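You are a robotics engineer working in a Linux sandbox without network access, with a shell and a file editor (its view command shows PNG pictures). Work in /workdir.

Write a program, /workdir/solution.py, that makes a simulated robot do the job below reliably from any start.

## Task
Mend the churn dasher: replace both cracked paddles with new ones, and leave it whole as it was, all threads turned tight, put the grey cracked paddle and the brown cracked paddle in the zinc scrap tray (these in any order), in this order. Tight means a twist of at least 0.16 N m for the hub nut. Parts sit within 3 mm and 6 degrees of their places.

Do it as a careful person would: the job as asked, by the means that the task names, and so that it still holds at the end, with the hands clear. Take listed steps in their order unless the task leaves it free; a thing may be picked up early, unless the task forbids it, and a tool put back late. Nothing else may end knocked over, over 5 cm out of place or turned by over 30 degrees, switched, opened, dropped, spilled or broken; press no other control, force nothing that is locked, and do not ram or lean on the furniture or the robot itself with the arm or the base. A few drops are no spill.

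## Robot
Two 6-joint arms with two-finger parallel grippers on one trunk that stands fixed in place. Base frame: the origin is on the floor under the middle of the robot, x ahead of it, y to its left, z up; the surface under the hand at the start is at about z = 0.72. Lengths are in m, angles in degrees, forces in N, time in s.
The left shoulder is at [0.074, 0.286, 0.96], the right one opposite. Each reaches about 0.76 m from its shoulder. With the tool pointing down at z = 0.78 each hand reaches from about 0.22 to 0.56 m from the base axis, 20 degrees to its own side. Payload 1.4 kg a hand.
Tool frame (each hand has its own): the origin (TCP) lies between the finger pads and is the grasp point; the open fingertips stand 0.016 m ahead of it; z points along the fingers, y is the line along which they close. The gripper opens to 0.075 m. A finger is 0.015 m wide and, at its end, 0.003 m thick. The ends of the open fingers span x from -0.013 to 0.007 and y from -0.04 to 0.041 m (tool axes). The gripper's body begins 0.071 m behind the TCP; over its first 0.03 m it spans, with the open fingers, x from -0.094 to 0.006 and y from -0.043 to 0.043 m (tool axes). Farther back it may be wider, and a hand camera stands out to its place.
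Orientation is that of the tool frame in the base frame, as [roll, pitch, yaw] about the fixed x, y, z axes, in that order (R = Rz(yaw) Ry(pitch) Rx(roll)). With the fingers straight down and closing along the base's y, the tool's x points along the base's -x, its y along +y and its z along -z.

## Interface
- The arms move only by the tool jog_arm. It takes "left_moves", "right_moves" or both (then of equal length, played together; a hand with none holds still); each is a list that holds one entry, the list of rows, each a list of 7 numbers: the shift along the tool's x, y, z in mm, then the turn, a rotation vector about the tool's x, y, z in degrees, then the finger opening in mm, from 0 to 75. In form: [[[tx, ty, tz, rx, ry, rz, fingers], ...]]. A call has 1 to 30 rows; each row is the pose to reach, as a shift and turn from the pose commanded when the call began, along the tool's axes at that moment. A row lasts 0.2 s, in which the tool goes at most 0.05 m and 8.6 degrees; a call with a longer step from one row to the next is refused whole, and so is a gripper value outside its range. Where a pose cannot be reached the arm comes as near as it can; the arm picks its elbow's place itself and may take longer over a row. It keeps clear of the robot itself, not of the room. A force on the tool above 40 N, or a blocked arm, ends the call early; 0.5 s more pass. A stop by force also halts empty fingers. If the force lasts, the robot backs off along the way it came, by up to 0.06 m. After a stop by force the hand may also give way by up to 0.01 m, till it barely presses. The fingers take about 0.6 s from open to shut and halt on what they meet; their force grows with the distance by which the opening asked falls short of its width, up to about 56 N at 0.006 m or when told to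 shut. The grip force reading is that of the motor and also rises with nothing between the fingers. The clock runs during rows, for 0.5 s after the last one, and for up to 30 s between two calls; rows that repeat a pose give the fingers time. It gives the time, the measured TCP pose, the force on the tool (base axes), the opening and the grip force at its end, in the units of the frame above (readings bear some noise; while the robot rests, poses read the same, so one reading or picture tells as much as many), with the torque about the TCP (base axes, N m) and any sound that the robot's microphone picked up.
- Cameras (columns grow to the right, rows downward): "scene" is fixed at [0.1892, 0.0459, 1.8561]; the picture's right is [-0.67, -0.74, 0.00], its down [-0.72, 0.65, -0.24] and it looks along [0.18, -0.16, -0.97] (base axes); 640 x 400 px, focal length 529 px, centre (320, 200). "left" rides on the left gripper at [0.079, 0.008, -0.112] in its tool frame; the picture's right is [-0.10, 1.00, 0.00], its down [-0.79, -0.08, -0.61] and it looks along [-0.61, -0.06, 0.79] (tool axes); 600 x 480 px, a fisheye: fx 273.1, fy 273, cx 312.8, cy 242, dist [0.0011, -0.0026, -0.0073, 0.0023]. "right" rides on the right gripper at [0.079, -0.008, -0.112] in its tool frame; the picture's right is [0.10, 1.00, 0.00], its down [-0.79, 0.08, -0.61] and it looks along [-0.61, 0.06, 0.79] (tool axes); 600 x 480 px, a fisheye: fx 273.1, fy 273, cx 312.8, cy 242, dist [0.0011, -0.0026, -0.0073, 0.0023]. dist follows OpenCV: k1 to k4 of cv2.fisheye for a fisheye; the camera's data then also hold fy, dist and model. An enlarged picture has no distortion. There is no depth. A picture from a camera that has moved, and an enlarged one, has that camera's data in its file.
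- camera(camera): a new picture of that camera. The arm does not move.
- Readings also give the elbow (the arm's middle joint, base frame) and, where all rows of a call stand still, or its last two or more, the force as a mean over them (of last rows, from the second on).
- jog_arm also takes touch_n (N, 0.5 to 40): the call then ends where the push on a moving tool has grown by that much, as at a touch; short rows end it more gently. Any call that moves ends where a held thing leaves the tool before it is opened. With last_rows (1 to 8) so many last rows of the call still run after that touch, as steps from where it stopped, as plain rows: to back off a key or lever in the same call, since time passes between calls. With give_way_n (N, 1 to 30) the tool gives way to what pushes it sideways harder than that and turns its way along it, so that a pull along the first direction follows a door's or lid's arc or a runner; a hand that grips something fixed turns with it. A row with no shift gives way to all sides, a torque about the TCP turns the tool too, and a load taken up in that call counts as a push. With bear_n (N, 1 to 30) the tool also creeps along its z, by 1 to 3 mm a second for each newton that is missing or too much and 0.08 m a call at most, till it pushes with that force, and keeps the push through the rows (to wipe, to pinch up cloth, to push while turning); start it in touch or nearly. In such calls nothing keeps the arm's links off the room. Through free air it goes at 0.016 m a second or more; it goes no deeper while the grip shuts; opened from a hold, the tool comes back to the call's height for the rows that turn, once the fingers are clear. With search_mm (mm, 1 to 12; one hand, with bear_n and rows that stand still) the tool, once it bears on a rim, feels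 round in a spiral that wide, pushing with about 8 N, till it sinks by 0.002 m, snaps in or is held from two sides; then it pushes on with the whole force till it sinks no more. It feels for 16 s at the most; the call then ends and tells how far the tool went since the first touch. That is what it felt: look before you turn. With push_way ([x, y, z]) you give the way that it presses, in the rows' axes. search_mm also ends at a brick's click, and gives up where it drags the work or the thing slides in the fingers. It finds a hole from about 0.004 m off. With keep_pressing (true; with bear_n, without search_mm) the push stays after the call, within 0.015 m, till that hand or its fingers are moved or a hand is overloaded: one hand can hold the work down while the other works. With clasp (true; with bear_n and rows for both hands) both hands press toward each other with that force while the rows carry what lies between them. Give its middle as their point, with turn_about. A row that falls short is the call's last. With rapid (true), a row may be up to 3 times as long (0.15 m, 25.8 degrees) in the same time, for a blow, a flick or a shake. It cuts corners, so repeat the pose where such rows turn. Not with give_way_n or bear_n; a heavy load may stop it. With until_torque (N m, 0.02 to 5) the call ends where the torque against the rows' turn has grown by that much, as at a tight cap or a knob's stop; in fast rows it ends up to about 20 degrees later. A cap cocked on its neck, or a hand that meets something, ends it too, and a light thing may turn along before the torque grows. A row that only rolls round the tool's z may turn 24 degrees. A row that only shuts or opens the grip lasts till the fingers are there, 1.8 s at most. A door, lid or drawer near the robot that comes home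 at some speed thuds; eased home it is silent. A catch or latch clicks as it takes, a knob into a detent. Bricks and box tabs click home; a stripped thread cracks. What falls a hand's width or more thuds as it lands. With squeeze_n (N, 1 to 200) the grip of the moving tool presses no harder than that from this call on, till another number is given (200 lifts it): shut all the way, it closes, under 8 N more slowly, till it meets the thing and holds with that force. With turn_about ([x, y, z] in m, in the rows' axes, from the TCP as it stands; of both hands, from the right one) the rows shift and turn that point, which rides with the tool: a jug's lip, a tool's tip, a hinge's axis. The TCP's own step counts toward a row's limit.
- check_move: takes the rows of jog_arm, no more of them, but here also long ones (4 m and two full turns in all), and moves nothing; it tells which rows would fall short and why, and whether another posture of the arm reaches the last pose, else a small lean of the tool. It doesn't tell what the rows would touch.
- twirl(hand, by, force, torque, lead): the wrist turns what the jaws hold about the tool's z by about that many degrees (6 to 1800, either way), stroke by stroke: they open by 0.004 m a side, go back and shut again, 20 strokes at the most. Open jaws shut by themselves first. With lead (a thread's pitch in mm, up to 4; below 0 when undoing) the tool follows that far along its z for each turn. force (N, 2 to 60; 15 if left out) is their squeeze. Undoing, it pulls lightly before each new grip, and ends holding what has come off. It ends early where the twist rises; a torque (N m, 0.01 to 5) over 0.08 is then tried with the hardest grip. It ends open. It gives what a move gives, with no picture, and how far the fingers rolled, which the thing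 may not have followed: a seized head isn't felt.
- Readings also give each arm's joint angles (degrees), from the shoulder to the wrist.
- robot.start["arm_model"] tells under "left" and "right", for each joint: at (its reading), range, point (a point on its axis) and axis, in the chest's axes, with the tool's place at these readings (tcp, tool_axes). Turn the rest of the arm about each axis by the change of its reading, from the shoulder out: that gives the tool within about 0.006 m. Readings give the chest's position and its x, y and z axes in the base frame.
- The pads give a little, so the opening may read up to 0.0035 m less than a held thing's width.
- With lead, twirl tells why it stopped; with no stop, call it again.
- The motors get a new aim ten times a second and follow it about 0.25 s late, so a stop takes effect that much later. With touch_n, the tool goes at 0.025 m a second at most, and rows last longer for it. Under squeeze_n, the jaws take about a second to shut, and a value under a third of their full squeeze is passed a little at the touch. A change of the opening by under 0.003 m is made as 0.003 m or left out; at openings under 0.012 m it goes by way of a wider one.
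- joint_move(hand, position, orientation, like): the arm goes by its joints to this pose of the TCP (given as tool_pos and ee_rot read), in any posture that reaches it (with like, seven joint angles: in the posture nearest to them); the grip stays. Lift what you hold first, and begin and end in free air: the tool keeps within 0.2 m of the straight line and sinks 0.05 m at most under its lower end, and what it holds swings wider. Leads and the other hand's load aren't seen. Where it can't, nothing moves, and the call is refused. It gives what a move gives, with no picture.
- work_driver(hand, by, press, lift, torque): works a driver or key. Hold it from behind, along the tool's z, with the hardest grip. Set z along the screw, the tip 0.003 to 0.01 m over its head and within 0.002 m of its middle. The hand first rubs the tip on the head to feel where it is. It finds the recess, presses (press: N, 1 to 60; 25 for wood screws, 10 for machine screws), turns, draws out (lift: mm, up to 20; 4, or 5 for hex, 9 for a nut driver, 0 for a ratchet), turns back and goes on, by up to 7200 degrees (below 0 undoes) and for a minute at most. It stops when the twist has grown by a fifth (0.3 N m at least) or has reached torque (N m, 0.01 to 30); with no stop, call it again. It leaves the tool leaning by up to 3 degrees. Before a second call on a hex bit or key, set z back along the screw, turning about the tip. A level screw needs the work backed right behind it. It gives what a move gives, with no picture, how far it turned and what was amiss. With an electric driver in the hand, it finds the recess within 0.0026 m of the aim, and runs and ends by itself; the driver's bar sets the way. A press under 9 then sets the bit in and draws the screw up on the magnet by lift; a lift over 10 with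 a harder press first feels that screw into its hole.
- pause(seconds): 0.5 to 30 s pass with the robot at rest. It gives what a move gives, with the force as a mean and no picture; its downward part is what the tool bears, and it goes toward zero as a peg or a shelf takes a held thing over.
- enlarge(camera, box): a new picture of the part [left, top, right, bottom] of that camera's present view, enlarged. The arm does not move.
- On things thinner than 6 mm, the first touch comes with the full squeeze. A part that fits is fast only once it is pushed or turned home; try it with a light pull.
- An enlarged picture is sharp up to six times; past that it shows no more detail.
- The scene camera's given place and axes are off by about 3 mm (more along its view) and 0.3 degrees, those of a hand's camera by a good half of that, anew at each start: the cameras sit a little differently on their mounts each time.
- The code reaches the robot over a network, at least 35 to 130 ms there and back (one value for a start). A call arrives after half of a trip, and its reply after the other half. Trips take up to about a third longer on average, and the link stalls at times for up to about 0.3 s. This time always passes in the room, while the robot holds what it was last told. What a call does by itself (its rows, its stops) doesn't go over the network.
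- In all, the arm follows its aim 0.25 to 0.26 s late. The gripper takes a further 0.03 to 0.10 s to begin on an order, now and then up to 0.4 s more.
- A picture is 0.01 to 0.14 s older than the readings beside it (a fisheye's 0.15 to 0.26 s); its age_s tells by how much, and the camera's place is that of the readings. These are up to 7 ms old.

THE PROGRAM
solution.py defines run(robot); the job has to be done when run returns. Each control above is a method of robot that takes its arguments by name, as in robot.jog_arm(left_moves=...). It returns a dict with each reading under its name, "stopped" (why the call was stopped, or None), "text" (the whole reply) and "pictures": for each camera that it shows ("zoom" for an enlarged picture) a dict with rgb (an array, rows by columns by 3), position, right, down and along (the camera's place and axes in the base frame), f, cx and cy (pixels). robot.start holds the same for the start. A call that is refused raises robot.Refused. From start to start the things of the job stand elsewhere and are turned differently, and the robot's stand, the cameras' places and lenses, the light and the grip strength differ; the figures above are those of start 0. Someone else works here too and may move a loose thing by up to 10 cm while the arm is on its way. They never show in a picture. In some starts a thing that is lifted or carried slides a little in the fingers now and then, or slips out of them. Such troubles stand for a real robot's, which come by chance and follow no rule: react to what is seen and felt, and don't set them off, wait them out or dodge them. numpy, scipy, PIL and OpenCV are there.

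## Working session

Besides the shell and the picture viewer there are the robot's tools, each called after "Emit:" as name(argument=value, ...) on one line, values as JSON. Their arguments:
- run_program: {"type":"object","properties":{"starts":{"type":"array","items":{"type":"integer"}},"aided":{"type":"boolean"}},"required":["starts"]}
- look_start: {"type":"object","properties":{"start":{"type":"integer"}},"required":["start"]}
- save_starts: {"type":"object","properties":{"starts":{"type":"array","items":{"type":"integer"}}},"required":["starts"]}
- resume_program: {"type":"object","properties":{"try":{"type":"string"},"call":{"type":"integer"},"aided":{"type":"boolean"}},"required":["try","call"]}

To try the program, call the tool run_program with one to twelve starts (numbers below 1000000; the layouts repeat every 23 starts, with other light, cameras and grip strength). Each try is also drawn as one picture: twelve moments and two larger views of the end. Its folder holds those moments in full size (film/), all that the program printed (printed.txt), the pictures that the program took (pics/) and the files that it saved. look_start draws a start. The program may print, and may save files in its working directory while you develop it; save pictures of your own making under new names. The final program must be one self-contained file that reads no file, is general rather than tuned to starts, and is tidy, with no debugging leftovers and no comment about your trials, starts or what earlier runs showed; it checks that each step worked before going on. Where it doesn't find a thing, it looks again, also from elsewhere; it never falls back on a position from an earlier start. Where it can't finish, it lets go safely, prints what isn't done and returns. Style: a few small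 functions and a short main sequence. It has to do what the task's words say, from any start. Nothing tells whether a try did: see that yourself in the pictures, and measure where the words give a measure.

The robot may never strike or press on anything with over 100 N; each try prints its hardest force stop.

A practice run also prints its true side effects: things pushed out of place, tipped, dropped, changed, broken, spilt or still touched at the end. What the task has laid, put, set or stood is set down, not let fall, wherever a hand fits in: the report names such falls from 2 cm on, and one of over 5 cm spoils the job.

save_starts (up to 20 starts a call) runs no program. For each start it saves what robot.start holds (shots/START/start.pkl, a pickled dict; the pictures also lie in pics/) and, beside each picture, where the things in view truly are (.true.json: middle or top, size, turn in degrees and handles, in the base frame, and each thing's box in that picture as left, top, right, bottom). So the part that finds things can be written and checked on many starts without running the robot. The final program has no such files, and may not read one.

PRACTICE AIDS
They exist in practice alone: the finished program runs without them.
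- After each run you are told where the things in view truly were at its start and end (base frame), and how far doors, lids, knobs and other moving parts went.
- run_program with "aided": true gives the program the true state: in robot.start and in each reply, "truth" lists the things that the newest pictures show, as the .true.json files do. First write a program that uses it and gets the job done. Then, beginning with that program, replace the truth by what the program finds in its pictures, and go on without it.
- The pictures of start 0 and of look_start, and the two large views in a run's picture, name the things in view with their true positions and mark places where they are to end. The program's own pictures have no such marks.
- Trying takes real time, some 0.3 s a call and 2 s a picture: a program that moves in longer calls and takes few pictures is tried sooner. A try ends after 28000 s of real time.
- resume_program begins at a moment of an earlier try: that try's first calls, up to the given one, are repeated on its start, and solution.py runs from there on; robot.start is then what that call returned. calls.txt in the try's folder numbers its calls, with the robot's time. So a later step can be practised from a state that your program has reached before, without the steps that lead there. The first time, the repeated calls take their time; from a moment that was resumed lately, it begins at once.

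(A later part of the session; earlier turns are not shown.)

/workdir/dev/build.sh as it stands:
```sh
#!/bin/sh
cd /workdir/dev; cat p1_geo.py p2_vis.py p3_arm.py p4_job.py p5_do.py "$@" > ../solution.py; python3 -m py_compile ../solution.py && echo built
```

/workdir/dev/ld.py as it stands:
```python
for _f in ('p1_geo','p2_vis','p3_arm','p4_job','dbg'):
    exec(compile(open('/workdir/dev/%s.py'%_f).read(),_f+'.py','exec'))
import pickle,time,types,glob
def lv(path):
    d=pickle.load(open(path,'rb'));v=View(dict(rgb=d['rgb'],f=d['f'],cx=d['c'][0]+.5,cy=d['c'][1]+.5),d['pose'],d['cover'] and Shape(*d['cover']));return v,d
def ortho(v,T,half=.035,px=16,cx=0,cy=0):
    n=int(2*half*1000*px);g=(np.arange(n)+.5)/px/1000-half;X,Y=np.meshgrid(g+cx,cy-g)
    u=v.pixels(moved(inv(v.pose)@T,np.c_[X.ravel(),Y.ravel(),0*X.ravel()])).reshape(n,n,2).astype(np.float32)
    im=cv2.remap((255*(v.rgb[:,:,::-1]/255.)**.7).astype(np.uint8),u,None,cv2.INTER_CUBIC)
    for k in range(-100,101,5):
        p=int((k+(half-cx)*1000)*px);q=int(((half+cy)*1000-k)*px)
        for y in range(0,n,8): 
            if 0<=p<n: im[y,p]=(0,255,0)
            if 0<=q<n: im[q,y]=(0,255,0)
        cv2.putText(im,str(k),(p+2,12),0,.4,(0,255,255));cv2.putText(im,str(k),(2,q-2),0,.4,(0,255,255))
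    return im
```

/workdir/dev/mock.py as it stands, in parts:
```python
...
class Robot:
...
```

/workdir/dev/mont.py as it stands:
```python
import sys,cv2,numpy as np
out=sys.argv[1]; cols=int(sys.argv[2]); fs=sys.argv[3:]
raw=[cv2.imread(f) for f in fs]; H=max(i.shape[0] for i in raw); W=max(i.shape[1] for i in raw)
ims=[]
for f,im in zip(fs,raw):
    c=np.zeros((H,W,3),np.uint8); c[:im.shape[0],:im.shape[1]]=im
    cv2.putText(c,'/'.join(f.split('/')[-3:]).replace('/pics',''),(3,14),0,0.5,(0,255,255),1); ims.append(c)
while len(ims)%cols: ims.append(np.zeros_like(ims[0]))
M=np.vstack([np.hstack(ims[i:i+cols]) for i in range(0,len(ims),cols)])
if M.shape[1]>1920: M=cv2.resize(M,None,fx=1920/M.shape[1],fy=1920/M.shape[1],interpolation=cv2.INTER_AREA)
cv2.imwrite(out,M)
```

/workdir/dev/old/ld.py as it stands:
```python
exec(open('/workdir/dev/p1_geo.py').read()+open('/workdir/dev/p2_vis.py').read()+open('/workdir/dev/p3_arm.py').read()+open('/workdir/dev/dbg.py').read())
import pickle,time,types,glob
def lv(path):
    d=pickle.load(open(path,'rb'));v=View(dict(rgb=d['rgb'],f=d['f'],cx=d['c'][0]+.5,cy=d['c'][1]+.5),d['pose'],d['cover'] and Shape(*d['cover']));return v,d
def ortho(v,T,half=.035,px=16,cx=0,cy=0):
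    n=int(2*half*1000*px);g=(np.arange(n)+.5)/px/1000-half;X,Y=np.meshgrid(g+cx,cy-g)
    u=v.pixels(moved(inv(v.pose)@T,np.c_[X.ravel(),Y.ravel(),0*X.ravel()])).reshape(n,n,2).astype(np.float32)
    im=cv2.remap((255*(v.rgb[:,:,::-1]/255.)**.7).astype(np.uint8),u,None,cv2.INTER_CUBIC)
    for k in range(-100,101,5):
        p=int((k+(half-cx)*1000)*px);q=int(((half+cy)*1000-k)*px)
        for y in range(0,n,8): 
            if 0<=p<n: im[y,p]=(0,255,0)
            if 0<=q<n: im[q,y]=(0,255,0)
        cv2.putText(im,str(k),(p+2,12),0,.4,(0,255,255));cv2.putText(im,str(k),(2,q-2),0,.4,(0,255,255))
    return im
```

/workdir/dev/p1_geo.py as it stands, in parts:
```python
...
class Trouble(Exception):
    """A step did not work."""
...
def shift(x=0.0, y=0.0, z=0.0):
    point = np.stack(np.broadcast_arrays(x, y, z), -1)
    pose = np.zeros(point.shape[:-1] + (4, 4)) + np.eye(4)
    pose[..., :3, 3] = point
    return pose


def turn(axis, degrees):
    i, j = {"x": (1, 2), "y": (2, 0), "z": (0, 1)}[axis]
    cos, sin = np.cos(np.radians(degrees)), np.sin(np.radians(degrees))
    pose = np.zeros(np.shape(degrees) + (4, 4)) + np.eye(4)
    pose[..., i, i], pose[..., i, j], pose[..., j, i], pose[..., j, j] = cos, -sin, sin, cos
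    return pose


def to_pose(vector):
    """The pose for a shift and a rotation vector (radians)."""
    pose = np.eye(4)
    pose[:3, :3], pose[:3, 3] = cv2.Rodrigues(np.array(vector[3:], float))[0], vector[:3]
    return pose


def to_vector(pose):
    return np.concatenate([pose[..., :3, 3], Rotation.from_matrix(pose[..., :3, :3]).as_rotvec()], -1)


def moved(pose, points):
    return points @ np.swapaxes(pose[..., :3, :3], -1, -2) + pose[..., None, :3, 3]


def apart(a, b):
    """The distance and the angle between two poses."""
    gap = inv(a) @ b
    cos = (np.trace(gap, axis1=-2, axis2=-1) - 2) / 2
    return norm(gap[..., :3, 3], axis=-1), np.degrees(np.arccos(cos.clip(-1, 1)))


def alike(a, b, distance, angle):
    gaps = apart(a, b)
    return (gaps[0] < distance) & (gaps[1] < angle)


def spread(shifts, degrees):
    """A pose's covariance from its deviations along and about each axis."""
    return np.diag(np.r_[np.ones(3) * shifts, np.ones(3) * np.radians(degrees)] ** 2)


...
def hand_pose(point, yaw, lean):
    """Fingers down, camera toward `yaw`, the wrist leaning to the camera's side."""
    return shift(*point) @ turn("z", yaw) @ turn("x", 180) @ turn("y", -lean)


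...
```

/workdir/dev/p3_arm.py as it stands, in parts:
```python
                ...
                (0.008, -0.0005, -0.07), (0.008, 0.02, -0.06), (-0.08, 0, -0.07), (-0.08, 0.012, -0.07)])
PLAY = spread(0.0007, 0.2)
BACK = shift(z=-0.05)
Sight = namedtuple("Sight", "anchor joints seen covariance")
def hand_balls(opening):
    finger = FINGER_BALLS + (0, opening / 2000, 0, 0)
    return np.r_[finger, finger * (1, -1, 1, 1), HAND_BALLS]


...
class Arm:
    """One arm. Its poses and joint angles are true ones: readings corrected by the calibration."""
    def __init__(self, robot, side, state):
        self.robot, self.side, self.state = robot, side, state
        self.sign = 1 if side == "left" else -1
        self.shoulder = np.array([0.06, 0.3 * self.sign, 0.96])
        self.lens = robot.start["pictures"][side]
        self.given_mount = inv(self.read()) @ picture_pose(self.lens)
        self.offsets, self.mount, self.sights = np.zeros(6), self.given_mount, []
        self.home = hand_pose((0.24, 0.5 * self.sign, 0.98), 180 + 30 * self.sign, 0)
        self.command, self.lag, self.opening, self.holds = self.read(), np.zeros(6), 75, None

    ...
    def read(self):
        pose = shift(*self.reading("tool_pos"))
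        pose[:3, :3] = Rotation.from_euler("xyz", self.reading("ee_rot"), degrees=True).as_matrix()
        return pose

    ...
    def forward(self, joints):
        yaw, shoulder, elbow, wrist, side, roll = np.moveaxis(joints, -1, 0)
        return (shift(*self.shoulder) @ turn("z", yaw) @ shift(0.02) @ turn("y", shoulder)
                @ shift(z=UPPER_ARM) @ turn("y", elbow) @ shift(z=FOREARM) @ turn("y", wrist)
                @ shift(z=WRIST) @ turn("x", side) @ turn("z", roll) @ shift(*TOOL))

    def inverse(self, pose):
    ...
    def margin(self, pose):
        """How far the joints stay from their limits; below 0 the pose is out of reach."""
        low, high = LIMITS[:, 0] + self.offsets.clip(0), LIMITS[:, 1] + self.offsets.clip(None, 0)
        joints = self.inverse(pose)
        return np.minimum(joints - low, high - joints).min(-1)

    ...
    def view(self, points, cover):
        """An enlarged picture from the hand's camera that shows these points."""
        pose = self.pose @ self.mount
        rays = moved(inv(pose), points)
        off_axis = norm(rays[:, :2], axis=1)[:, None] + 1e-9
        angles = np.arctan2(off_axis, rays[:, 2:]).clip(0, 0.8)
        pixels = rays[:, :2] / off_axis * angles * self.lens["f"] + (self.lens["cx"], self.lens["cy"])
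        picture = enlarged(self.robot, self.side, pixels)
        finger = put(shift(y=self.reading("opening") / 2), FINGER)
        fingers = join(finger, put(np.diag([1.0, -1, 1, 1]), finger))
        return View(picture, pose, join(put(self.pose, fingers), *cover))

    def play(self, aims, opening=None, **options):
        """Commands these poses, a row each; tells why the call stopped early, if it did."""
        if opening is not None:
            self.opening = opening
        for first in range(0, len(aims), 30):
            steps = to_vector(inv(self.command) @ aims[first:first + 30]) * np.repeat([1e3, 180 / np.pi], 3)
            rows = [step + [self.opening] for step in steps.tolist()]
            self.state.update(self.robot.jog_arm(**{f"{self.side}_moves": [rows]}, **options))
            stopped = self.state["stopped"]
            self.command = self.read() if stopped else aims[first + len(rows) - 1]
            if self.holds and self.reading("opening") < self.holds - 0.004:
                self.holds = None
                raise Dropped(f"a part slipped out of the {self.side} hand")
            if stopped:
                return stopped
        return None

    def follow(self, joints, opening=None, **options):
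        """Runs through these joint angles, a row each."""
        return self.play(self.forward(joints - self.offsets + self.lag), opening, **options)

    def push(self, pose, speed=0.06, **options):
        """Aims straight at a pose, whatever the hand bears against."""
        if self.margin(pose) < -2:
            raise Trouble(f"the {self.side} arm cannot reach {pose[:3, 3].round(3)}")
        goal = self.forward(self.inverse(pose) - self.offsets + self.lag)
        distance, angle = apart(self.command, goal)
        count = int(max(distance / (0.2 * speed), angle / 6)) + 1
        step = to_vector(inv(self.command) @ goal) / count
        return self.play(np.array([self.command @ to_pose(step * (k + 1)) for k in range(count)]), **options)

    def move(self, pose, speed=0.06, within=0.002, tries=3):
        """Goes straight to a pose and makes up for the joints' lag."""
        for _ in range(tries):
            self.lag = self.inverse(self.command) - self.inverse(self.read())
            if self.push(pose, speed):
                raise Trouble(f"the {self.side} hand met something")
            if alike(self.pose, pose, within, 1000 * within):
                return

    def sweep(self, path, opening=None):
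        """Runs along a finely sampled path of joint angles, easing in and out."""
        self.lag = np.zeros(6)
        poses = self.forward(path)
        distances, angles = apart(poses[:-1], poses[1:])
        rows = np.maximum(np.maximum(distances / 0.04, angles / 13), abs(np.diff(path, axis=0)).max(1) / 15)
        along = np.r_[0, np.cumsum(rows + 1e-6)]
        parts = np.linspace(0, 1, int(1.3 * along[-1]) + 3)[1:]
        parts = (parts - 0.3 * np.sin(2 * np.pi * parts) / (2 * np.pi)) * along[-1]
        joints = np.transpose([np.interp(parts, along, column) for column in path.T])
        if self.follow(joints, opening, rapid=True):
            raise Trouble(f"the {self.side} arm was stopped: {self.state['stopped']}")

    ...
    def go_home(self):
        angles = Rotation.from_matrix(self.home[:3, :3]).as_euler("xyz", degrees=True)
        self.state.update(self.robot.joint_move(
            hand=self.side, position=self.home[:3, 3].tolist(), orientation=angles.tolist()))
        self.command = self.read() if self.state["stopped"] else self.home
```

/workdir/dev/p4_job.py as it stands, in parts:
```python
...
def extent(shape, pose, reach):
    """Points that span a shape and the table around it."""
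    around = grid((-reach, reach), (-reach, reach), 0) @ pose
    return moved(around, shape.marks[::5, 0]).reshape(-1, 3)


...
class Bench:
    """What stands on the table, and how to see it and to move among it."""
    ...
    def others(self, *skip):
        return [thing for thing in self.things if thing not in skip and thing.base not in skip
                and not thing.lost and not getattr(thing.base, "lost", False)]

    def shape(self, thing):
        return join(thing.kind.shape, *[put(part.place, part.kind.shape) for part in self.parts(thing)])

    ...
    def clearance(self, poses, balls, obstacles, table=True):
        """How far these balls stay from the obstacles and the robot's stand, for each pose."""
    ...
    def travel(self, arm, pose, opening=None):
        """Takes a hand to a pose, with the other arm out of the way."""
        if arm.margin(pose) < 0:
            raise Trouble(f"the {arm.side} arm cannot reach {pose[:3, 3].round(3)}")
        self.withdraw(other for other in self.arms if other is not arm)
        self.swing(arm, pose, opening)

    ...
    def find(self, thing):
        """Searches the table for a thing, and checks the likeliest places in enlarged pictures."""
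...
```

```bash
cd /workdir; cut -c1-220 runs/011_start11/log.txt | head -70; cat dev/t12.py | head -60
```

```text
===== pick_out_cracked at call 2
  FIND dasher  #3 [0.63 0.3  0.28] n783 d(0.1 1.2 0.2|0.3 0.4 0.1) #4 [0.73 0.31 0.28] n781 d(1.0 0.4 4.0|-0.2 -0.6 -0.1)   cpu 4.5 [554.9 -274.3 720.0|0.0 0.0 0.0]
  FIND scrap tray  #5 [0.6  0.57 0.56] n140 d(-0.9 2.6 -1.1|-0.2 0.2 1.6) #6 [0.78 0.76 0.45] n140 d(0.4 0.4 0.7|-0.0 -0.0 0.4)   cpu 2.4 [462.5 -63.3 720.0|0.0 0.0 152.0]
  FIND paddle rest  #7 [0.54 0.26 0.25] n699 d(151.3 -112.4 0.6|-0.1 -0.3 -58.5) #8 [0.64 0.28 0.27] n700 d(0.4 1.1 0.9|0.5 0.1 -0.2)   cpu 8.9 [536.0 243.8 720.0|0.0 0.0 31.3]
9 19.3 r travel<overlook<study<pick_out_cra 15 [551.1 -273.6 932.4|179.9 24.6 128.4] lag (-3.8 0.7 4.1|0.4 0.2 0.5) F [ 1. -1.  0.] Mz 0.07 op 75.0   
  LOOK dasher  #10 [0.68 0.27 0.21] n749 d(-4.2 -16.2 -0.5|-2.2 2.0 -3.1)  TRUE-EST [-6.  3. -0.] yaw -90.0/-8 tilt 0/0 cpu 0.7 off [-0.4 -0.6  0.9 -0.7 -0.6  5.3] mount (-0.0 -0.1 0.1|-0.0 0.0 0.1)
11 22.1 r travel<overlook<study<pick_out_cra 7 [560.3 -282.4 921.8|-179.8 24.2 -178.7] lag (-0.4 0.4 -6.5|-0.2 0.8 -0.7) F [5. 1. 0.] Mz -0.05 op 75.0   
  LOOK dasher  #12 [0.61 0.23 0.18] n735 d(-13.2 13.4 -1.4|2.6 2.6 -0.3)  TRUE-EST [-12.   1.  -0.] yaw -90.0/0 tilt 0/0 cpu 0.6 off [-0.7 -1.3  2.1 -4.1 -2.6 -3.8] mount (0.0 -0.3 0.7|0.1 0.0 0.1)
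13 24.7 r travel<overlook<study<pick_out_cra 6 [565.8 -280.5 933.4|-179.3 25.0 -123.0] lag (-0.9 0.4 5.0|-0.3 -0.5 -0.4) F [-3.  1. -1.] Mz -0.05 op 75.0   
  LOOK dasher  #14 [0.65 0.3  0.25] n795 d(1.9 3.6 1.4|0.4 0.5 0.0)  TRUE-EST [-17.  -1.  -1.] yaw -90.0/1 tilt 0/0 cpu 0.9 off [-0.6 -0.5  0.7 -3.8 -2.5 -3.9] mount (1.9 -0.6 0.9|0.4 0.1 -0.0)
===== take_off_nut at call 14
15 27.5 r travel<reach_nut<unscrew<take_off_ 7 [548.0 -282.0 915.0|179.5 29.0 -177.4] lag (1.6 -1.7 -4.0|0.2 0.8 0.5) F [1. 0. 0.] Mz 0.10 op 60.1   
  LOOK dasher  #16 [0.59 0.58] n715 d(-1.8 -0.2 -1.8|-0.4 -0.2 0.1)  TRUE-EST [-17.  -1.   1.] yaw -90.0/0 tilt 0/0 cpu 0.5 off [-0.7  0.  -0.3 -3.4 -2.4 -3.6] mount (1.6 -0.6 1.0|0.4 0.0 -0.1)
  GAUGE hub nut  #17 [0.52 0.2  0.14] n121 d(0.5 -0.0 -0.5|-0.1 1.0 -0.0) => -0.5 TRUE-EST [-17.  -1.   0.] yaw -90.0/0 tilt 0/0 cpu 0.2 
18 29.7 r move<reach_nut<unscrew<take_off_nu 4 [566.7 -278.4 892.0|179.6 30.6 -177.8] lag (-0.6 -1.1 5.9|0.3 -0.1 0.6) F [-1. -1.  1.] Mz 0.03 op 60.1   
19 31.1 r stroke<unscrew<take_off_nut 4 [569.8 -274.5 889.9|178.9 29.7 111.5] lag (-1.5 -0.3 5.0|0.7 0.0 0.1) F [-7. -2. -1.] Mz 0.05 op 60.1   TRUE-EST [-17.  -1.   0.] yaw -90.0/0 tilt 0/0
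20 31.9 r move<stroke<unscrew<take_off_nut 1 [571.7 -274.3 878.5|179.9 29.8 112.2] lag (-0.5 1.1 4.1|0.6 -0.2 -0.0) F [-2.  0. -0.] Mz 0.00 op 60.1   TRUE-EST [-17.  -1.   0.] yaw -90.0/0 tilt 0/0
21 34.1 r stroke<unscrew<take_off_nut 7 [564.0 -283.6 870.9|177.4 28.0 -109.6] lag (-7.2 -1.4 -10.7|-1.5 2.5 -0.5) F [ 4. -0. -3.] Mz -0.05 op 30.7   TRUE-EST [-17.  -1.   1.] yaw 47.0/0 tilt 0/0
22 36.3 r stroke<unscrew<take_off_nut 7 [574.3 -275.7 880.7|179.2 30.2 112.1] lag (2.0 -0.2 5.7|0.5 -0.9 0.3) F [5. 0. 1.] Mz 0.05 op 59.6   TRUE-EST [-18.  -1.   1.] yaw 45.0/0 tilt 0/0
23 38.7 r stroke<unscrew<take_off_nut 7 [569.4 -282.0 877.5|179.2 29.3 -108.5] lag (-1.7 0.3 -5.1|-0.8 0.6 -0.4) F [ 6. -0. -0.] Mz -0.05 op 30.0   TRUE-EST [-18.  -1.   1.] yaw -178.0/0 tilt 0/0
24 40.7 r stroke<unscrew<take_off_nut 7 [569.3 -276.0 877.6|-179.1 29.9 112.7] lag (-2.9 -0.6 2.4|0.2 0.5 0.1) F [-7. -2. -1.] Mz 0.08 op 60.1   TRUE-EST [-18.  -1.   1.] yaw -179.0/0 tilt 0/0
25 42.9 r stroke<unscrew<take_off_nut 7 [564.0 -281.9 872.8|177.8 28.7 -109.0] lag (-7.2 0.3 -9.9|-0.9 1.9 -0.1) F [-5.  1. -4.] Mz -0.11 op 30.0   TRUE-EST [-18.  -1.   2.] yaw -38.0/0 tilt 0/0
26 44.9 r stroke<unscrew<take_off_nut 7 [569.5 -275.8 880.0|-179.4 29.7 112.8] lag (-2.7 -0.3 4.2|0.5 0.4 0.2) F [-7. -1. -2.] Mz 0.04 op 60.1   TRUE-EST [-18.  -0.   2.] yaw -45.0/0 tilt 0/0
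27 47.1 r stroke<unscrew<take_off_nut 7 [562.5 -280.2 869.9|176.7 28.7 -109.1] lag (-8.7 1.9 -13.0|-0.6 2.9 0.2) F [-8.  2. -5.] Mz -0.06 op 30.9   TRUE-EST [-18.  -0.   2.] yaw 96.0/0 tilt 0/0
28 49.1 r stroke<unscrew<take_off_nut 7 [570.9 -276.0 879.5|-179.7 29.7 112.7] lag (-1.3 -0.5 3.2|0.6 0.1 0.3) F [-2. -1. -0.] Mz 0.01 op 59.8   TRUE-EST [-18.  -0.   2.] yaw 85.0/0 tilt 0/0
29 51.3 r stroke<unscrew<take_off_nut 7 [564.1 -277.4 877.2|177.5 29.5 -109.2] lag (-7.1 4.8 -6.6|-0.1 1.9 -0.3) F [-4.  2. -4.] Mz -0.10 op 29.8   TRUE-EST [-18.  -0.   2.] yaw -141.0/0 tilt 0/0
30 53.3 r stroke<unscrew<take_off_nut 7 [569.1 -276.6 880.9|-179.6 29.8 112.6] lag (-3.1 -1.1 4.1|0.5 0.2 0.1) F [-8. -2. -0.] Mz 0.06 op 59.8   TRUE-EST [-19.   1.   2.] yaw -145.0/0 tilt 0/0
31 55.6 r stroke<unscrew<take_off_nut 7 [565.3 -278.1 881.0|178.0 29.6 -108.8] lag (-5.8 4.1 -3.4|-0.2 1.5 -0.1) F [-6.  3. -2.] Mz -0.10 op 29.8   TRUE-EST [-19.   1.   3.] yaw -3.0/0 tilt 0/0
32 56.8 r stroke<unscrew<take_off_nut 7 [570.5 -279.0 873.0|179.0 29.6 -114.5] lag (-7.8 -0.8 -8.0|10.1 7.1 133.2) F [-4.  0. -2.] Mz -0.02 op 59.8 stopped in row 3 (right hand): the force on the tool passed its limit at
33 62.0 r move<stroke<unscrew<take_off_nut 23 [573.2 -275.6 886.8|179.4 29.5 112.5] lag (2.3 0.2 4.2|0.5 -0.5 0.5) F [-5. -1. -1.] Mz 0.04 op 59.8   TRUE-EST [-19.   1.   3.] yaw -9.0/0 tilt 0/0
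34 64.2 r stroke<unscrew<take_off_nut 7 [561.7 -278.3 875.1|176.7 28.7 -108.9] lag (-9.5 3.8 -9.3|-0.6 2.9 0.4) F [-9.  2.  1.] Mz -0.10 op 30.9   TRUE-EST [-19.   1.   3.] yaw 132.0/0 tilt 0/0
35 66.2 r stroke<unscrew<take_off_nut 7 [569.3 -276.8 884.6|-179.8 29.3 113.0] lag (-1.6 -1.0 1.7|0.4 0.2 0.6) F [-8. -3. -2.] Mz 0.05 op 59.8   TRUE-EST [-19.   1.   3.] yaw 118.0/0 tilt 0/0
36 68.7 r stroke<unscrew<take_off_nut 7 [562.4 -276.7 882.8|176.4 29.1 -109.4] lag (-8.7 5.4 -2.1|-0.2 3.0 0.1) F [4. 1. 1.] Mz -0.07 op 29.8   TRUE-EST [-19.   1.   4.] yaw -104.0/0 tilt 0/0
37 70.8 r stroke<unscrew<take_off_nut 7 [569.1 -277.0 887.1|-179.6 29.1 113.0] lag (-1.8 -1.2 3.7|0.5 0.4 0.5) F [-8. -2. -1.] Mz 0.02 op 59.8   TRUE-EST [-19.   1.   4.] yaw -120.0/0 tilt 0/0
38 71.6 r move<stroke<unscrew<take_off_nut 1 [574.5 -274.1 887.3|179.2 30.0 112.2] lag (1.9 0.5 7.5|0.6 -0.4 0.7) F [-3. -0.  1.] Mz 0.03 op 59.8   TRUE-EST [-19.   1.   4.] yaw -120.0/0 tilt 0/0
39 73.8 r stroke<unscrew<take_off_nut 7 [561.7 -278.8 877.4|176.7 28.8 -109.0] lag (-9.5 3.3 -7.9|-0.6 2.8 0.3) F [ 2.  2. -3.] Mz -0.09 op 30.9   TRUE-EST [-19.   1.   4.] yaw 21.0/0 tilt 0/0
40 75.8 r stroke<unscrew<take_off_nut 7 [571.1 -275.5 882.2|-179.8 29.8 112.7] lag (-1.5 -0.9 2.2|0.3 0.4 0.7) F [-6. -2. -1.] Mz 0.05 op 59.8   TRUE-EST [-20.   1.   4.] yaw 18.0/0 tilt 0/0
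41 78.0 r stroke<unscrew<take_off_nut 7 [561.1 -277.5 875.3|176.3 28.7 -109.5] lag (-10.1 4.6 -10.5|-0.5 3.1 0.1) F [-3.  1. -2.] Mz -0.13 op 30.9   TRUE-EST [-20.   1.   5.] yaw 157.0/0 tilt 0/0
42 80.1 r stroke<unscrew<take_off_nut 7 [575.2 -273.0 885.5|179.0 30.2 111.9] lag (2.6 1.6 4.7|0.5 -0.7 0.6) F [6. 0. 1.] Mz 0.06 op 59.8   TRUE-EST [-20.   2.   5.] yaw 154.0/0 tilt 0/0
43 80.9 r move<stroke<unscrew<take_off_nut 1 [573.7 -275.3 885.4|179.4 30.0 112.0] lag (5.5 2.1 5.5|0.3 -1.5 0.6) F [1. 0. 0.] Mz 0.03 op 59.8   TRUE-EST [-20.   2.   5.] yaw 154.0/0 tilt 0/0
44 83.2 r stroke<unscrew<take_off_nut 7 [562.0 -278.6 877.2|176.5 28.7 -109.2] lag (-9.2 3.5 -9.1|-0.6 3.0 0.2) F [-4.  2. -4.] Mz -0.08 op 30.0   TRUE-EST [-20.   2.   5.] yaw -69.0/0 tilt 0/0
45 85.2 r stroke<unscrew<take_off_nut 7 [568.6 -277.1 882.2|-179.0 29.4 112.6] lag (0.4 0.3 2.2|0.4 0.0 0.4) F [4. 1. 1.] Mz 0.06 op 60.1   TRUE-EST [-20.   2.   5.] yaw -79.0/0 tilt 0/0
46 87.4 r stroke<unscrew<take_off_nut 7 [560.9 -276.2 876.9|176.3 28.7 -109.3] lag (-10.3 5.8 -9.8|-0.5 3.2 0.3) F [ 0.  2. -4.] Mz -0.09 op 30.9   TRUE-EST [-20.   2.   6.] yaw 62.0/0 tilt 0/0
47 89.4 r stroke<unscrew<take_off_nut 7 [567.3 -277.6 882.1|-178.7 29.3 112.8] lag (-0.9 -0.2 1.7|0.4 0.3 0.5) F [-7. -2. -2.] Mz 0.04 op 59.8   TRUE-EST [-21.   2.   6.] yaw 58.0/0 tilt 0/0
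48 90.2 r move<stroke<unscrew<take_off_nut 1 [573.9 -275.7 888.1|179.4 29.8 111.9] lag (2.2 -0.2 4.3|0.5 -0.4 0.3) F [2. 0. 1.] Mz 0.00 op 59.8   TRUE-EST [-21.   2.   6.] yaw 58.0/0 tilt 0/0
49 92.4 r stroke<unscrew<take_off_nut 7 [559.4 -275.1 875.0|175.4 28.9 -109.4] lag (-11.8 6.9 -12.0|-0.1 3.9 0.6) F [-9.  3. -0.] Mz -0.06 op 31.1   TRUE-EST [-21.   2.   6.] yaw -161.0/0 tilt 0/0
50 94.4 r stroke<unscrew<take_off_nut 7 [571.3 -276.6 886.2|-180.0 29.8 112.3] lag (-0.4 -1.1 2.1|0.3 0.1 0.4) F [ 5.  0. -0.] Mz 0.04 op 60.1   TRUE-EST [-21.   2.   6.] yaw 177.0/0 tilt 0/0
51 96.6 r stroke<unscrew<take_off_nut 7 [560.1 -275.0 880.0|175.7 29.5 -109.4] lag (-11.1 7.1 -7.7|0.4 3.4 0.4) F [-8.  3. -4.] Mz -0.11 op 29.8   TRUE-EST [-21.   2.   7.] yaw -42.0/0 tilt 0/0
52 98.6 r stroke<unscrew<take_off_nut 7 [570.5 -275.6 886.4|-179.6 29.5 112.7] lag (-1.2 -0.1 1.9|0.5 0.5 0.6) F [-8. -0. -1.] Mz 0.02 op 59.8   TRUE-EST [-21.   2.   7.] yaw -55.0/0 tilt 0/0
53 100.8 r stroke<unscrew<take_off_nut 7 [560.1 -272.8 877.8|175.2 29.7 -109.7] lag (-11.2 9.2 -10.4|0.7 3.7 0.3) F [-2.  1. -2.] Mz -0.09 op 29.8   TRUE-EST [-21.   2.   7.] yaw 79.0/0 tilt 0/0
54 103.0 r stroke<unscrew<take_off_nut 7 [574.8 -275.2 890.5|179.3 29.9 111.8] lag (3.1 0.3 5.3|0.5 -0.6 0.4) F [-3. -0. -0.] Mz 0.03 op 59.8   TRUE-EST [-21.   2.   7.] yaw 60.0/0 tilt 0/0
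55 103.9 r move<stroke<unscrew<take_off_nut 1 [569.2 -276.0 880.4|-179.4 29.6 112.5] lag (1.6 0.1 -0.9|0.4 -0.2 0.2) F [ 1. -1. -0.] Mz 0.01 op 59.8   TRUE-EST [-21.   2.   7.] yaw 60.0/0 tilt 0/0
56 106.5 r stroke<unscrew<take_off_nut 7 [561.1 -278.6 869.2|176.1 28.0 -108.4] lag (-10.2 3.4 -19.3|-1.1 3.6 1.2) F [-12.   2.  -7.] Mz -0.06 op 51.0   TRUE-EST [-19.   2.   8.] yaw -156.0/0 tilt 1/0
57 107.5 r fingers<stroke<unscrew<take_off_nu 1 [572.3 -282.8 883.1|179.0 29.5 -107.7] lag (1.1 -0.5 -6.3|-0.5 0.7 0.5) F [ 7. -1.  2.] Mz 0.04 op 75.0   TRUE-EST [-21.   2.   7.] yaw -155.0/0 tilt 0/0
58 108.3 r back_off<stroke<unscrew<take_off_n 1 [570.9 -281.3 909.6|178.0 29.0 -108.2] lag (1.7 1.2 2.2|0.2 -0.2 0.4) F [ 4. -0.  1.] Mz 0.02 op 75.0   TRUE-EST [-21.   2.   7.] yaw -155.0/0 tilt 0/0
!!! the fingers lost the nut
59 110.9 r travel<reach_nut<unscrew<take_off_ 9 [548.2 -280.6 916.3|180.0 23.0 -177.0] lag (-3.3 -1.3 -3.8|0.1 1.0 0.6) F [-7. -0. -3.] Mz -0.02 op 60.1   
  LOOK dasher  #60 [0.2  0.15 0.13] n687 d(19.2 6.0 2.3|0.9 -0.2 -9.7) NONE TRUE-EST [-21.   2.   1.] yaw -104.0/0 tilt 0/0 cpu 0.4 off [-0.7  0.  -0.3 -3.4 -2.4 -3.6] mount (1.6 -0.6 1.0|0.4 0.0 -0.1)
!!! the dasher is not where it was
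61 112.5 r travel<reach_nut<unscrew<take_off_ 2 [548.7 -280.0 917.0|-180.0 23.2 -176.9] lag (-2.8 -0.7 -3.1|0.1 0.8 0.7) F [-4.  0. -2.] Mz 0.04 op 60.1   
  LOOK dasher  #62 [0.29 0.14] n716 d(-0.8 4.7 -0.6|-0.3 -0.0 -10.7) NONE TRUE-EST [-21.   2.   1.] yaw -104.0/0 tilt 0/0 cpu 0.4 off [-0.7  0.  -0.3 -3.4 -2.4 -3.6] mount (1.6 -0.6 1.0|0.4 0.0 -0.1)
!!! the dasher is not where it was
63 114.2 r travel<reach_nut<unscrew<take_off_ 2 [548.8 -280.0 917.2|-180.0 23.2 -176.9] lag (-2.7 -0.7 -2.9|0.1 0.8 0.7) F [-4. -1. -1.] Mz 0.03 op 60.1   
  LOOK dasher  #64 [0.28 0.15] n716 d(-1.0 4.6 -0.9|-0.5 0.1 -10.5) NONE TRUE-EST [-21.   2.   1.] yaw -104.0/0 tilt 0/0 cpu 0.4 off [-0.7  0.  -0.3 -3.4 -2.4 -3.6] mount (1.6 -0.6 1.0|0.4 0.0 -0.1)
!!! the dasher is not where it was
64 114.2 r travel<reach_nut<unscrew<take_off_ 2 [548.8 -280.0 917.2|-180.0 23.2 -176.9] lag (-2.7 -0.7 -2.9|0.1 0.8 0.7) F [-4. -1. -1.] Mz 0.03 op 60.1   
end at 64 of 65 (jog_arm)
import sys,pickle,glob,re
exec(open('ld.py').read().replace(",'dbg'",""))
np.set_printoptions(precision=2,suppress=True,linewidth=200)
from scipy.optimize import least_squares
def data(run,hub,upto=999):
    D='/workdir/runs/'+run;LOG=pickle.load(open(D+'/rec.pkl','rb'));J={j['i']:j for j in pickle.load(open(D+'/jog.pkl','rb'))}
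    st=dict(LOG[0][2]);rb=types.SimpleNamespace(start=st);a=Arm(rb,'right',st);out=[]
    for f in sorted(glob.glob(D+'/ov/*look_dasher.pkl')):
        i=int(f.split('/')[-1][:3]);d=pickle.load(open(f,'rb'))
        if i>upto or d['score']<.45: continue
        j=J[max(k for k in J if k<i and J[k]['side']=='right')];pic=LOG[i][2]['pictures']['zoom']
        qp=a.inverse(picture_pose(pic)@inv(a.given_mount));seen=inv(d['pose'])@d['fit']
        out.append(dict(i=i,q=j['q1'],qp=qp,seen=seen,j=j,age=pic.get('age_s'),dt=LOG[i][2].get('time_s',0)-LOG[j['i']][2]['time_s']))
    return a,out
if __name__=='__main__':
  for run,hub,upto in (('011_start3',shift(.455,-.23,TABLE),999),('011_start11',shift(.555,-.28,TABLE),20)):
    a,S=data(run,hub,upto)
    def res(p,key,show=False):
        r=[]
        for s in S:
            q=s[key]+p[:6];v=np.sign(s['j']['cmd'][-1]-s[key])
            C=a.forward(q)@a.given_mount@to_pose(np.r_[p[6:9]*1e-3,np.radians(p[9:12])])
            e=to_vector(inv(hub@shift(z=.13))@C@s['seen']@shift(z=.13))*np.repeat([1e3,57.3],3);r.append(e*[1,1,1,4,4,4])
            if show: print(s['i'],e,'q',s[key].round(0),'creep',(s['qp']-s['q']).round(2),'lagq',(s['j']['cmd'][-1]-s['q']).round(1),s['age'],s['j']['who'][1:3])
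        return np.r_[np.ravel(r),p[:6]/5,p[6:9]/3,p[9:12]/.3]
    for key in('q','qp'):
        p=least_squares(res,np.zeros(12),args=(key,)).x;print(run,key,p,'rms',np.sqrt((res(p,key)[:-12].reshape(-1,6)**2).mean(0))/[1,1,1,4,4,4])
    res(p,key,True)
```

```bash
cd /workdir; python3 dev/mont.py v/m.png 3 runs/011_start3/ov/246_*.jpg runs/011_start3/ov/177_*.jpg runs/011_start3/ov/181_*.jpg runs/011_start3/ov/117_*.jpg runs/011_start3/ov/179_*.jpg runs/011_start3/ov/044_*.jpg; nproc; free -g
```

```text
2
               total        used        free      shared  buff/cache   available
Mem:               3           0           3           0           0           3
Swap:              0           0           0
```

View /workdir/v/m.png

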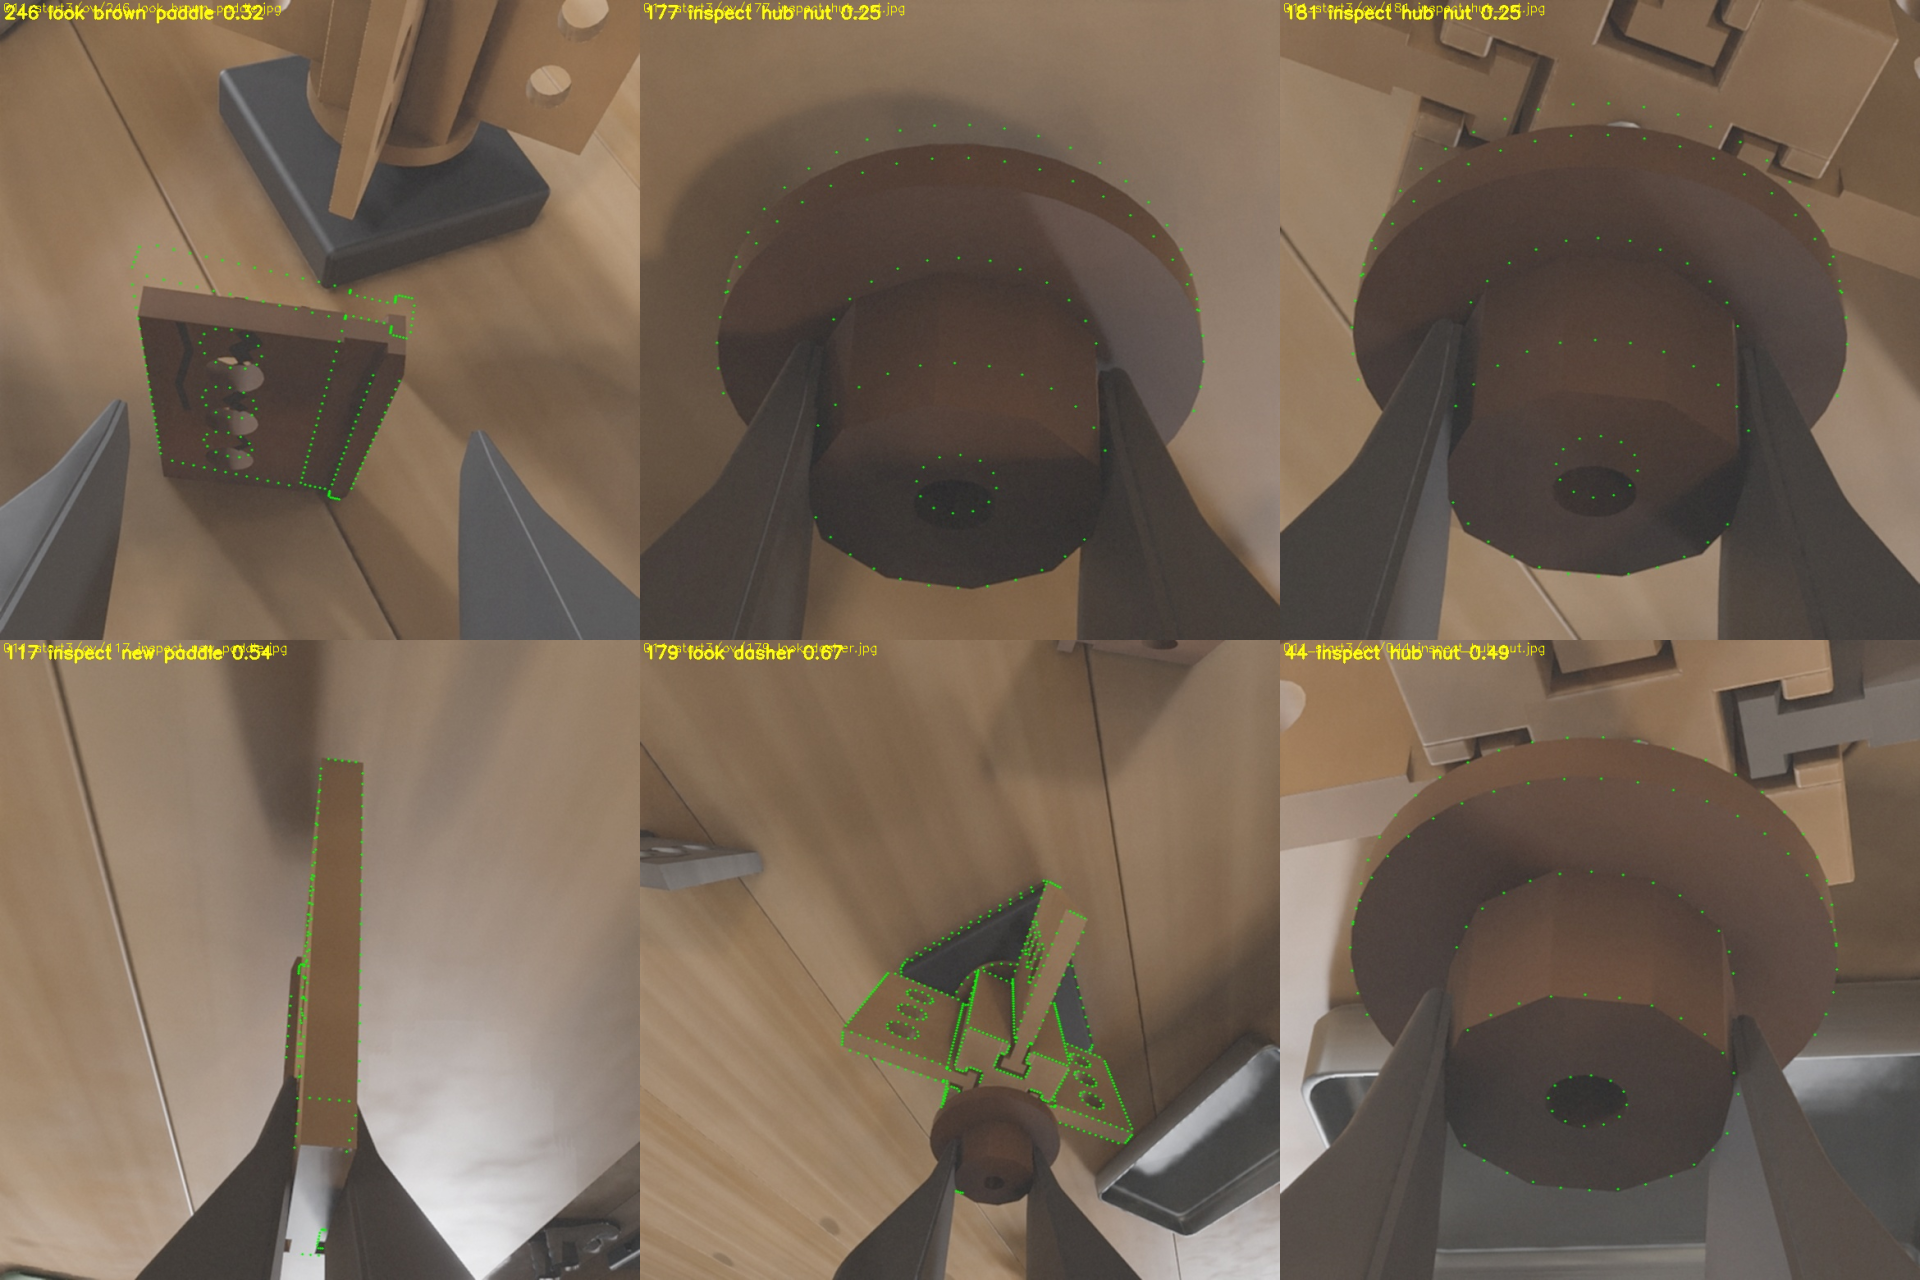

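```bash
cd /workdir/dev; mkdir -p old/v2; cp p*.py old/v2/; python3 - <<'E'
s=open('p3_arm.py').read()
s=s.replace('''PLAY = spread(0.0007, 0.2)
''','''FRICTION = np.array([0.3, 0.75, 0.65, 0.45, 0.5, 0.5])
PLAY = spread(0.0007, 0.2)
''')
s=s.replace('''self.command, self.lag, self.opening, self.holds = self.read(), np.zeros(6), 75, None''','''self.command, self.opening, self.holds, self.still = self.read(), 75, None, True''')
s=s.replace('''        pose = self.pose @ self.mount
        rays =''','''        if not self.still:
            self.state.update(self.robot.pause(seconds=0.5))
            self.still = True
        pose = self.pose @ self.mount
        rays =''')
s=s.replace('''            stopped = self.state["stopped"]
            self.command =''','''            stopped, self.still = self.state["stopped"], False
            self.command =''')
a=s.index('    def follow(');b=s.index('    def sweep(')
s=s[:a]+'''    def follow(self, joints, opening=None, **options):
        """Runs through these joint angles, a row each, leading each joint by what its friction takes."""
        leads = [(self.inverse(self.command) - self.inverse(self.read())).clip(-1.5 * FRICTION, 1.5 * FRICTION)]
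        low, high = np.minimum(leads[0], -FRICTION), np.maximum(leads[0], FRICTION)
        for step in np.diff(joints, axis=0, prepend=[self.joints]):
            leads.append((leads[-1] + 8 * step).clip(low, high))
        return self.play(self.forward(joints - self.offsets + leads[1:]), opening, **options)

    def push(self, pose, speed=0.06, **options):
        """Aims straight at a pose, whatever the hand bears against."""
        if self.margin(pose) < -2:
            raise Trouble(f"the {self.side} arm cannot reach {pose[:3, 3].round(3)}")
        start = self.pose
        distance, angle = apart(start, pose)
        count = int(max(distance / (0.2 * speed), angle / 4)) + 1
        step = to_vector(inv(start) @ pose) / count
        return self.follow(self.inverse(np.array([start @ to_pose(step * (k + 1)) for k in range(count)])), **options)

    def move(self, pose, speed=0.06, within=0.002, tries=3):
        """Goes straight to a pose and makes up for what the soft joints leave."""
        for _ in range(tries):
            if self.push(pose, speed):
                raise Trouble(f"the {self.side} hand met something")
            if alike(self.pose, pose, within, 1000 * within):
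                return

'''+s[b:]
s=s.replace('''        self.lag = np.zeros(6)
        poses = self.forward(path)''','''        poses = self.forward(path)''')
open('p3_arm.py','w').write(s)
E
cat > x1.py <<'E'


def run(robot):
    bench=Bench(robot);rng=np.random.default_rng(5)
    for arm in bench.arms: arm.go_home()
    T={t['name']:t for t in robot.start.get('truth',[])}
    for th in (bench.hub,bench.tray,bench.rest): bench.find(th);print(th.name,th.pose[:2,3].round(4),np.degrees(np.arctan2(th.pose[1,0],th.pose[0,0])).round(1))
    arm=bench.arms[0]
    for box in ([150,200,450,440],[150,260,270,380],[340,260,460,380]): robot.enlarge(camera='right',box=box)
    cands=[]
    while len(cands)<30:
        th=bench.hub if len(cands)<21 else bench.rest
        c=th.pose[:3,3]+(0,0,.08 if th is bench.hub else .04)
        p=np.r_[c[:2]+rng.uniform(-.22,.22,2),rng.uniform(.79,1.02)]
        P=hand_pose(p,rng.uniform(0,360),rng.uniform(-65,55))@turn('x',rng.uniform(-25,25))
        r=moved(inv(P@arm.given_mount),c[None])[0]
        if arm.margin(P)<10 or not .16<norm(r)<.3 or r[2]/norm(r)<.88 or r[1]/r[2]>.1: continue
        if bench.clearance(P,hand_balls(75),bench.others(arm))<.05: continue
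        cands.append((th,P))
    out=[];q=arm.joints
    for k in range(30):
        pool=[i for i,c in enumerate(cands) if c[0] is cands[0][0]]
        th,P=cands.pop(min(pool,key=lambda i:abs(arm.inverse(cands[i][1])-q).max()));q=arm.inverse(P)
        bench.travel(arm,P)
        errs=[to_vector(inv(P)@arm.pose)[:3]]
        if k%3==0:
            G=shift(*rng.uniform(-.012,.012,3))@P
            for _ in range(3): arm.push(G);errs.append(to_vector(inv(G)@arm.pose)[:3])
        arm.view(extent(bench.shape(th),th.pose,.025),[])
        print(k,th.name,q.round(0),(norm(errs,axis=1)*1e3).round(1))
E
cat p1_geo.py p2_vis.py p3_arm.py p4_job.py p5_do.py x1.py rec.py > ../solution.py; cd ..; python3 - <<'E'
import pickle,sys
src=open('/workdir/dev/mock.py').read().split("if __name__")[0]
sys.argv=['x']
exec(src)
Robot.pause=lambda s,seconds:dict(s.s)
Robot.enlarge=lambda s,**k:None
Arm.view=lambda *a:None
exec(open('/workdir/dev/x1.py').read())
for st in (3,11,6,19):
    R=Robot(st);R.legs='';t0=time.time();_p=print
    print=lambda *a:None
    run(R);print=_p
    print(st,R.t,R.calls,R.minclear,R.link,R.minmargin,time.time()-t0)
E
```

```text
3 85.99999999999994 60 0.026640665113925932 0.13547854781150817 10.75061022091326 2.6063828468322754
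11 86.99999999999999 60 0.019124263226985933 0.1232431149482727 9.91094843444806 2.8620142936706543
6 86.59999999999997 60 0.03082874822616577 0.14596839904785155 8.43946842508818 4.054898977279663
19 90.39999999999995 60 0.036837037980556486 0.12091153025627135 10.842047206665455 6.819549798965454
```

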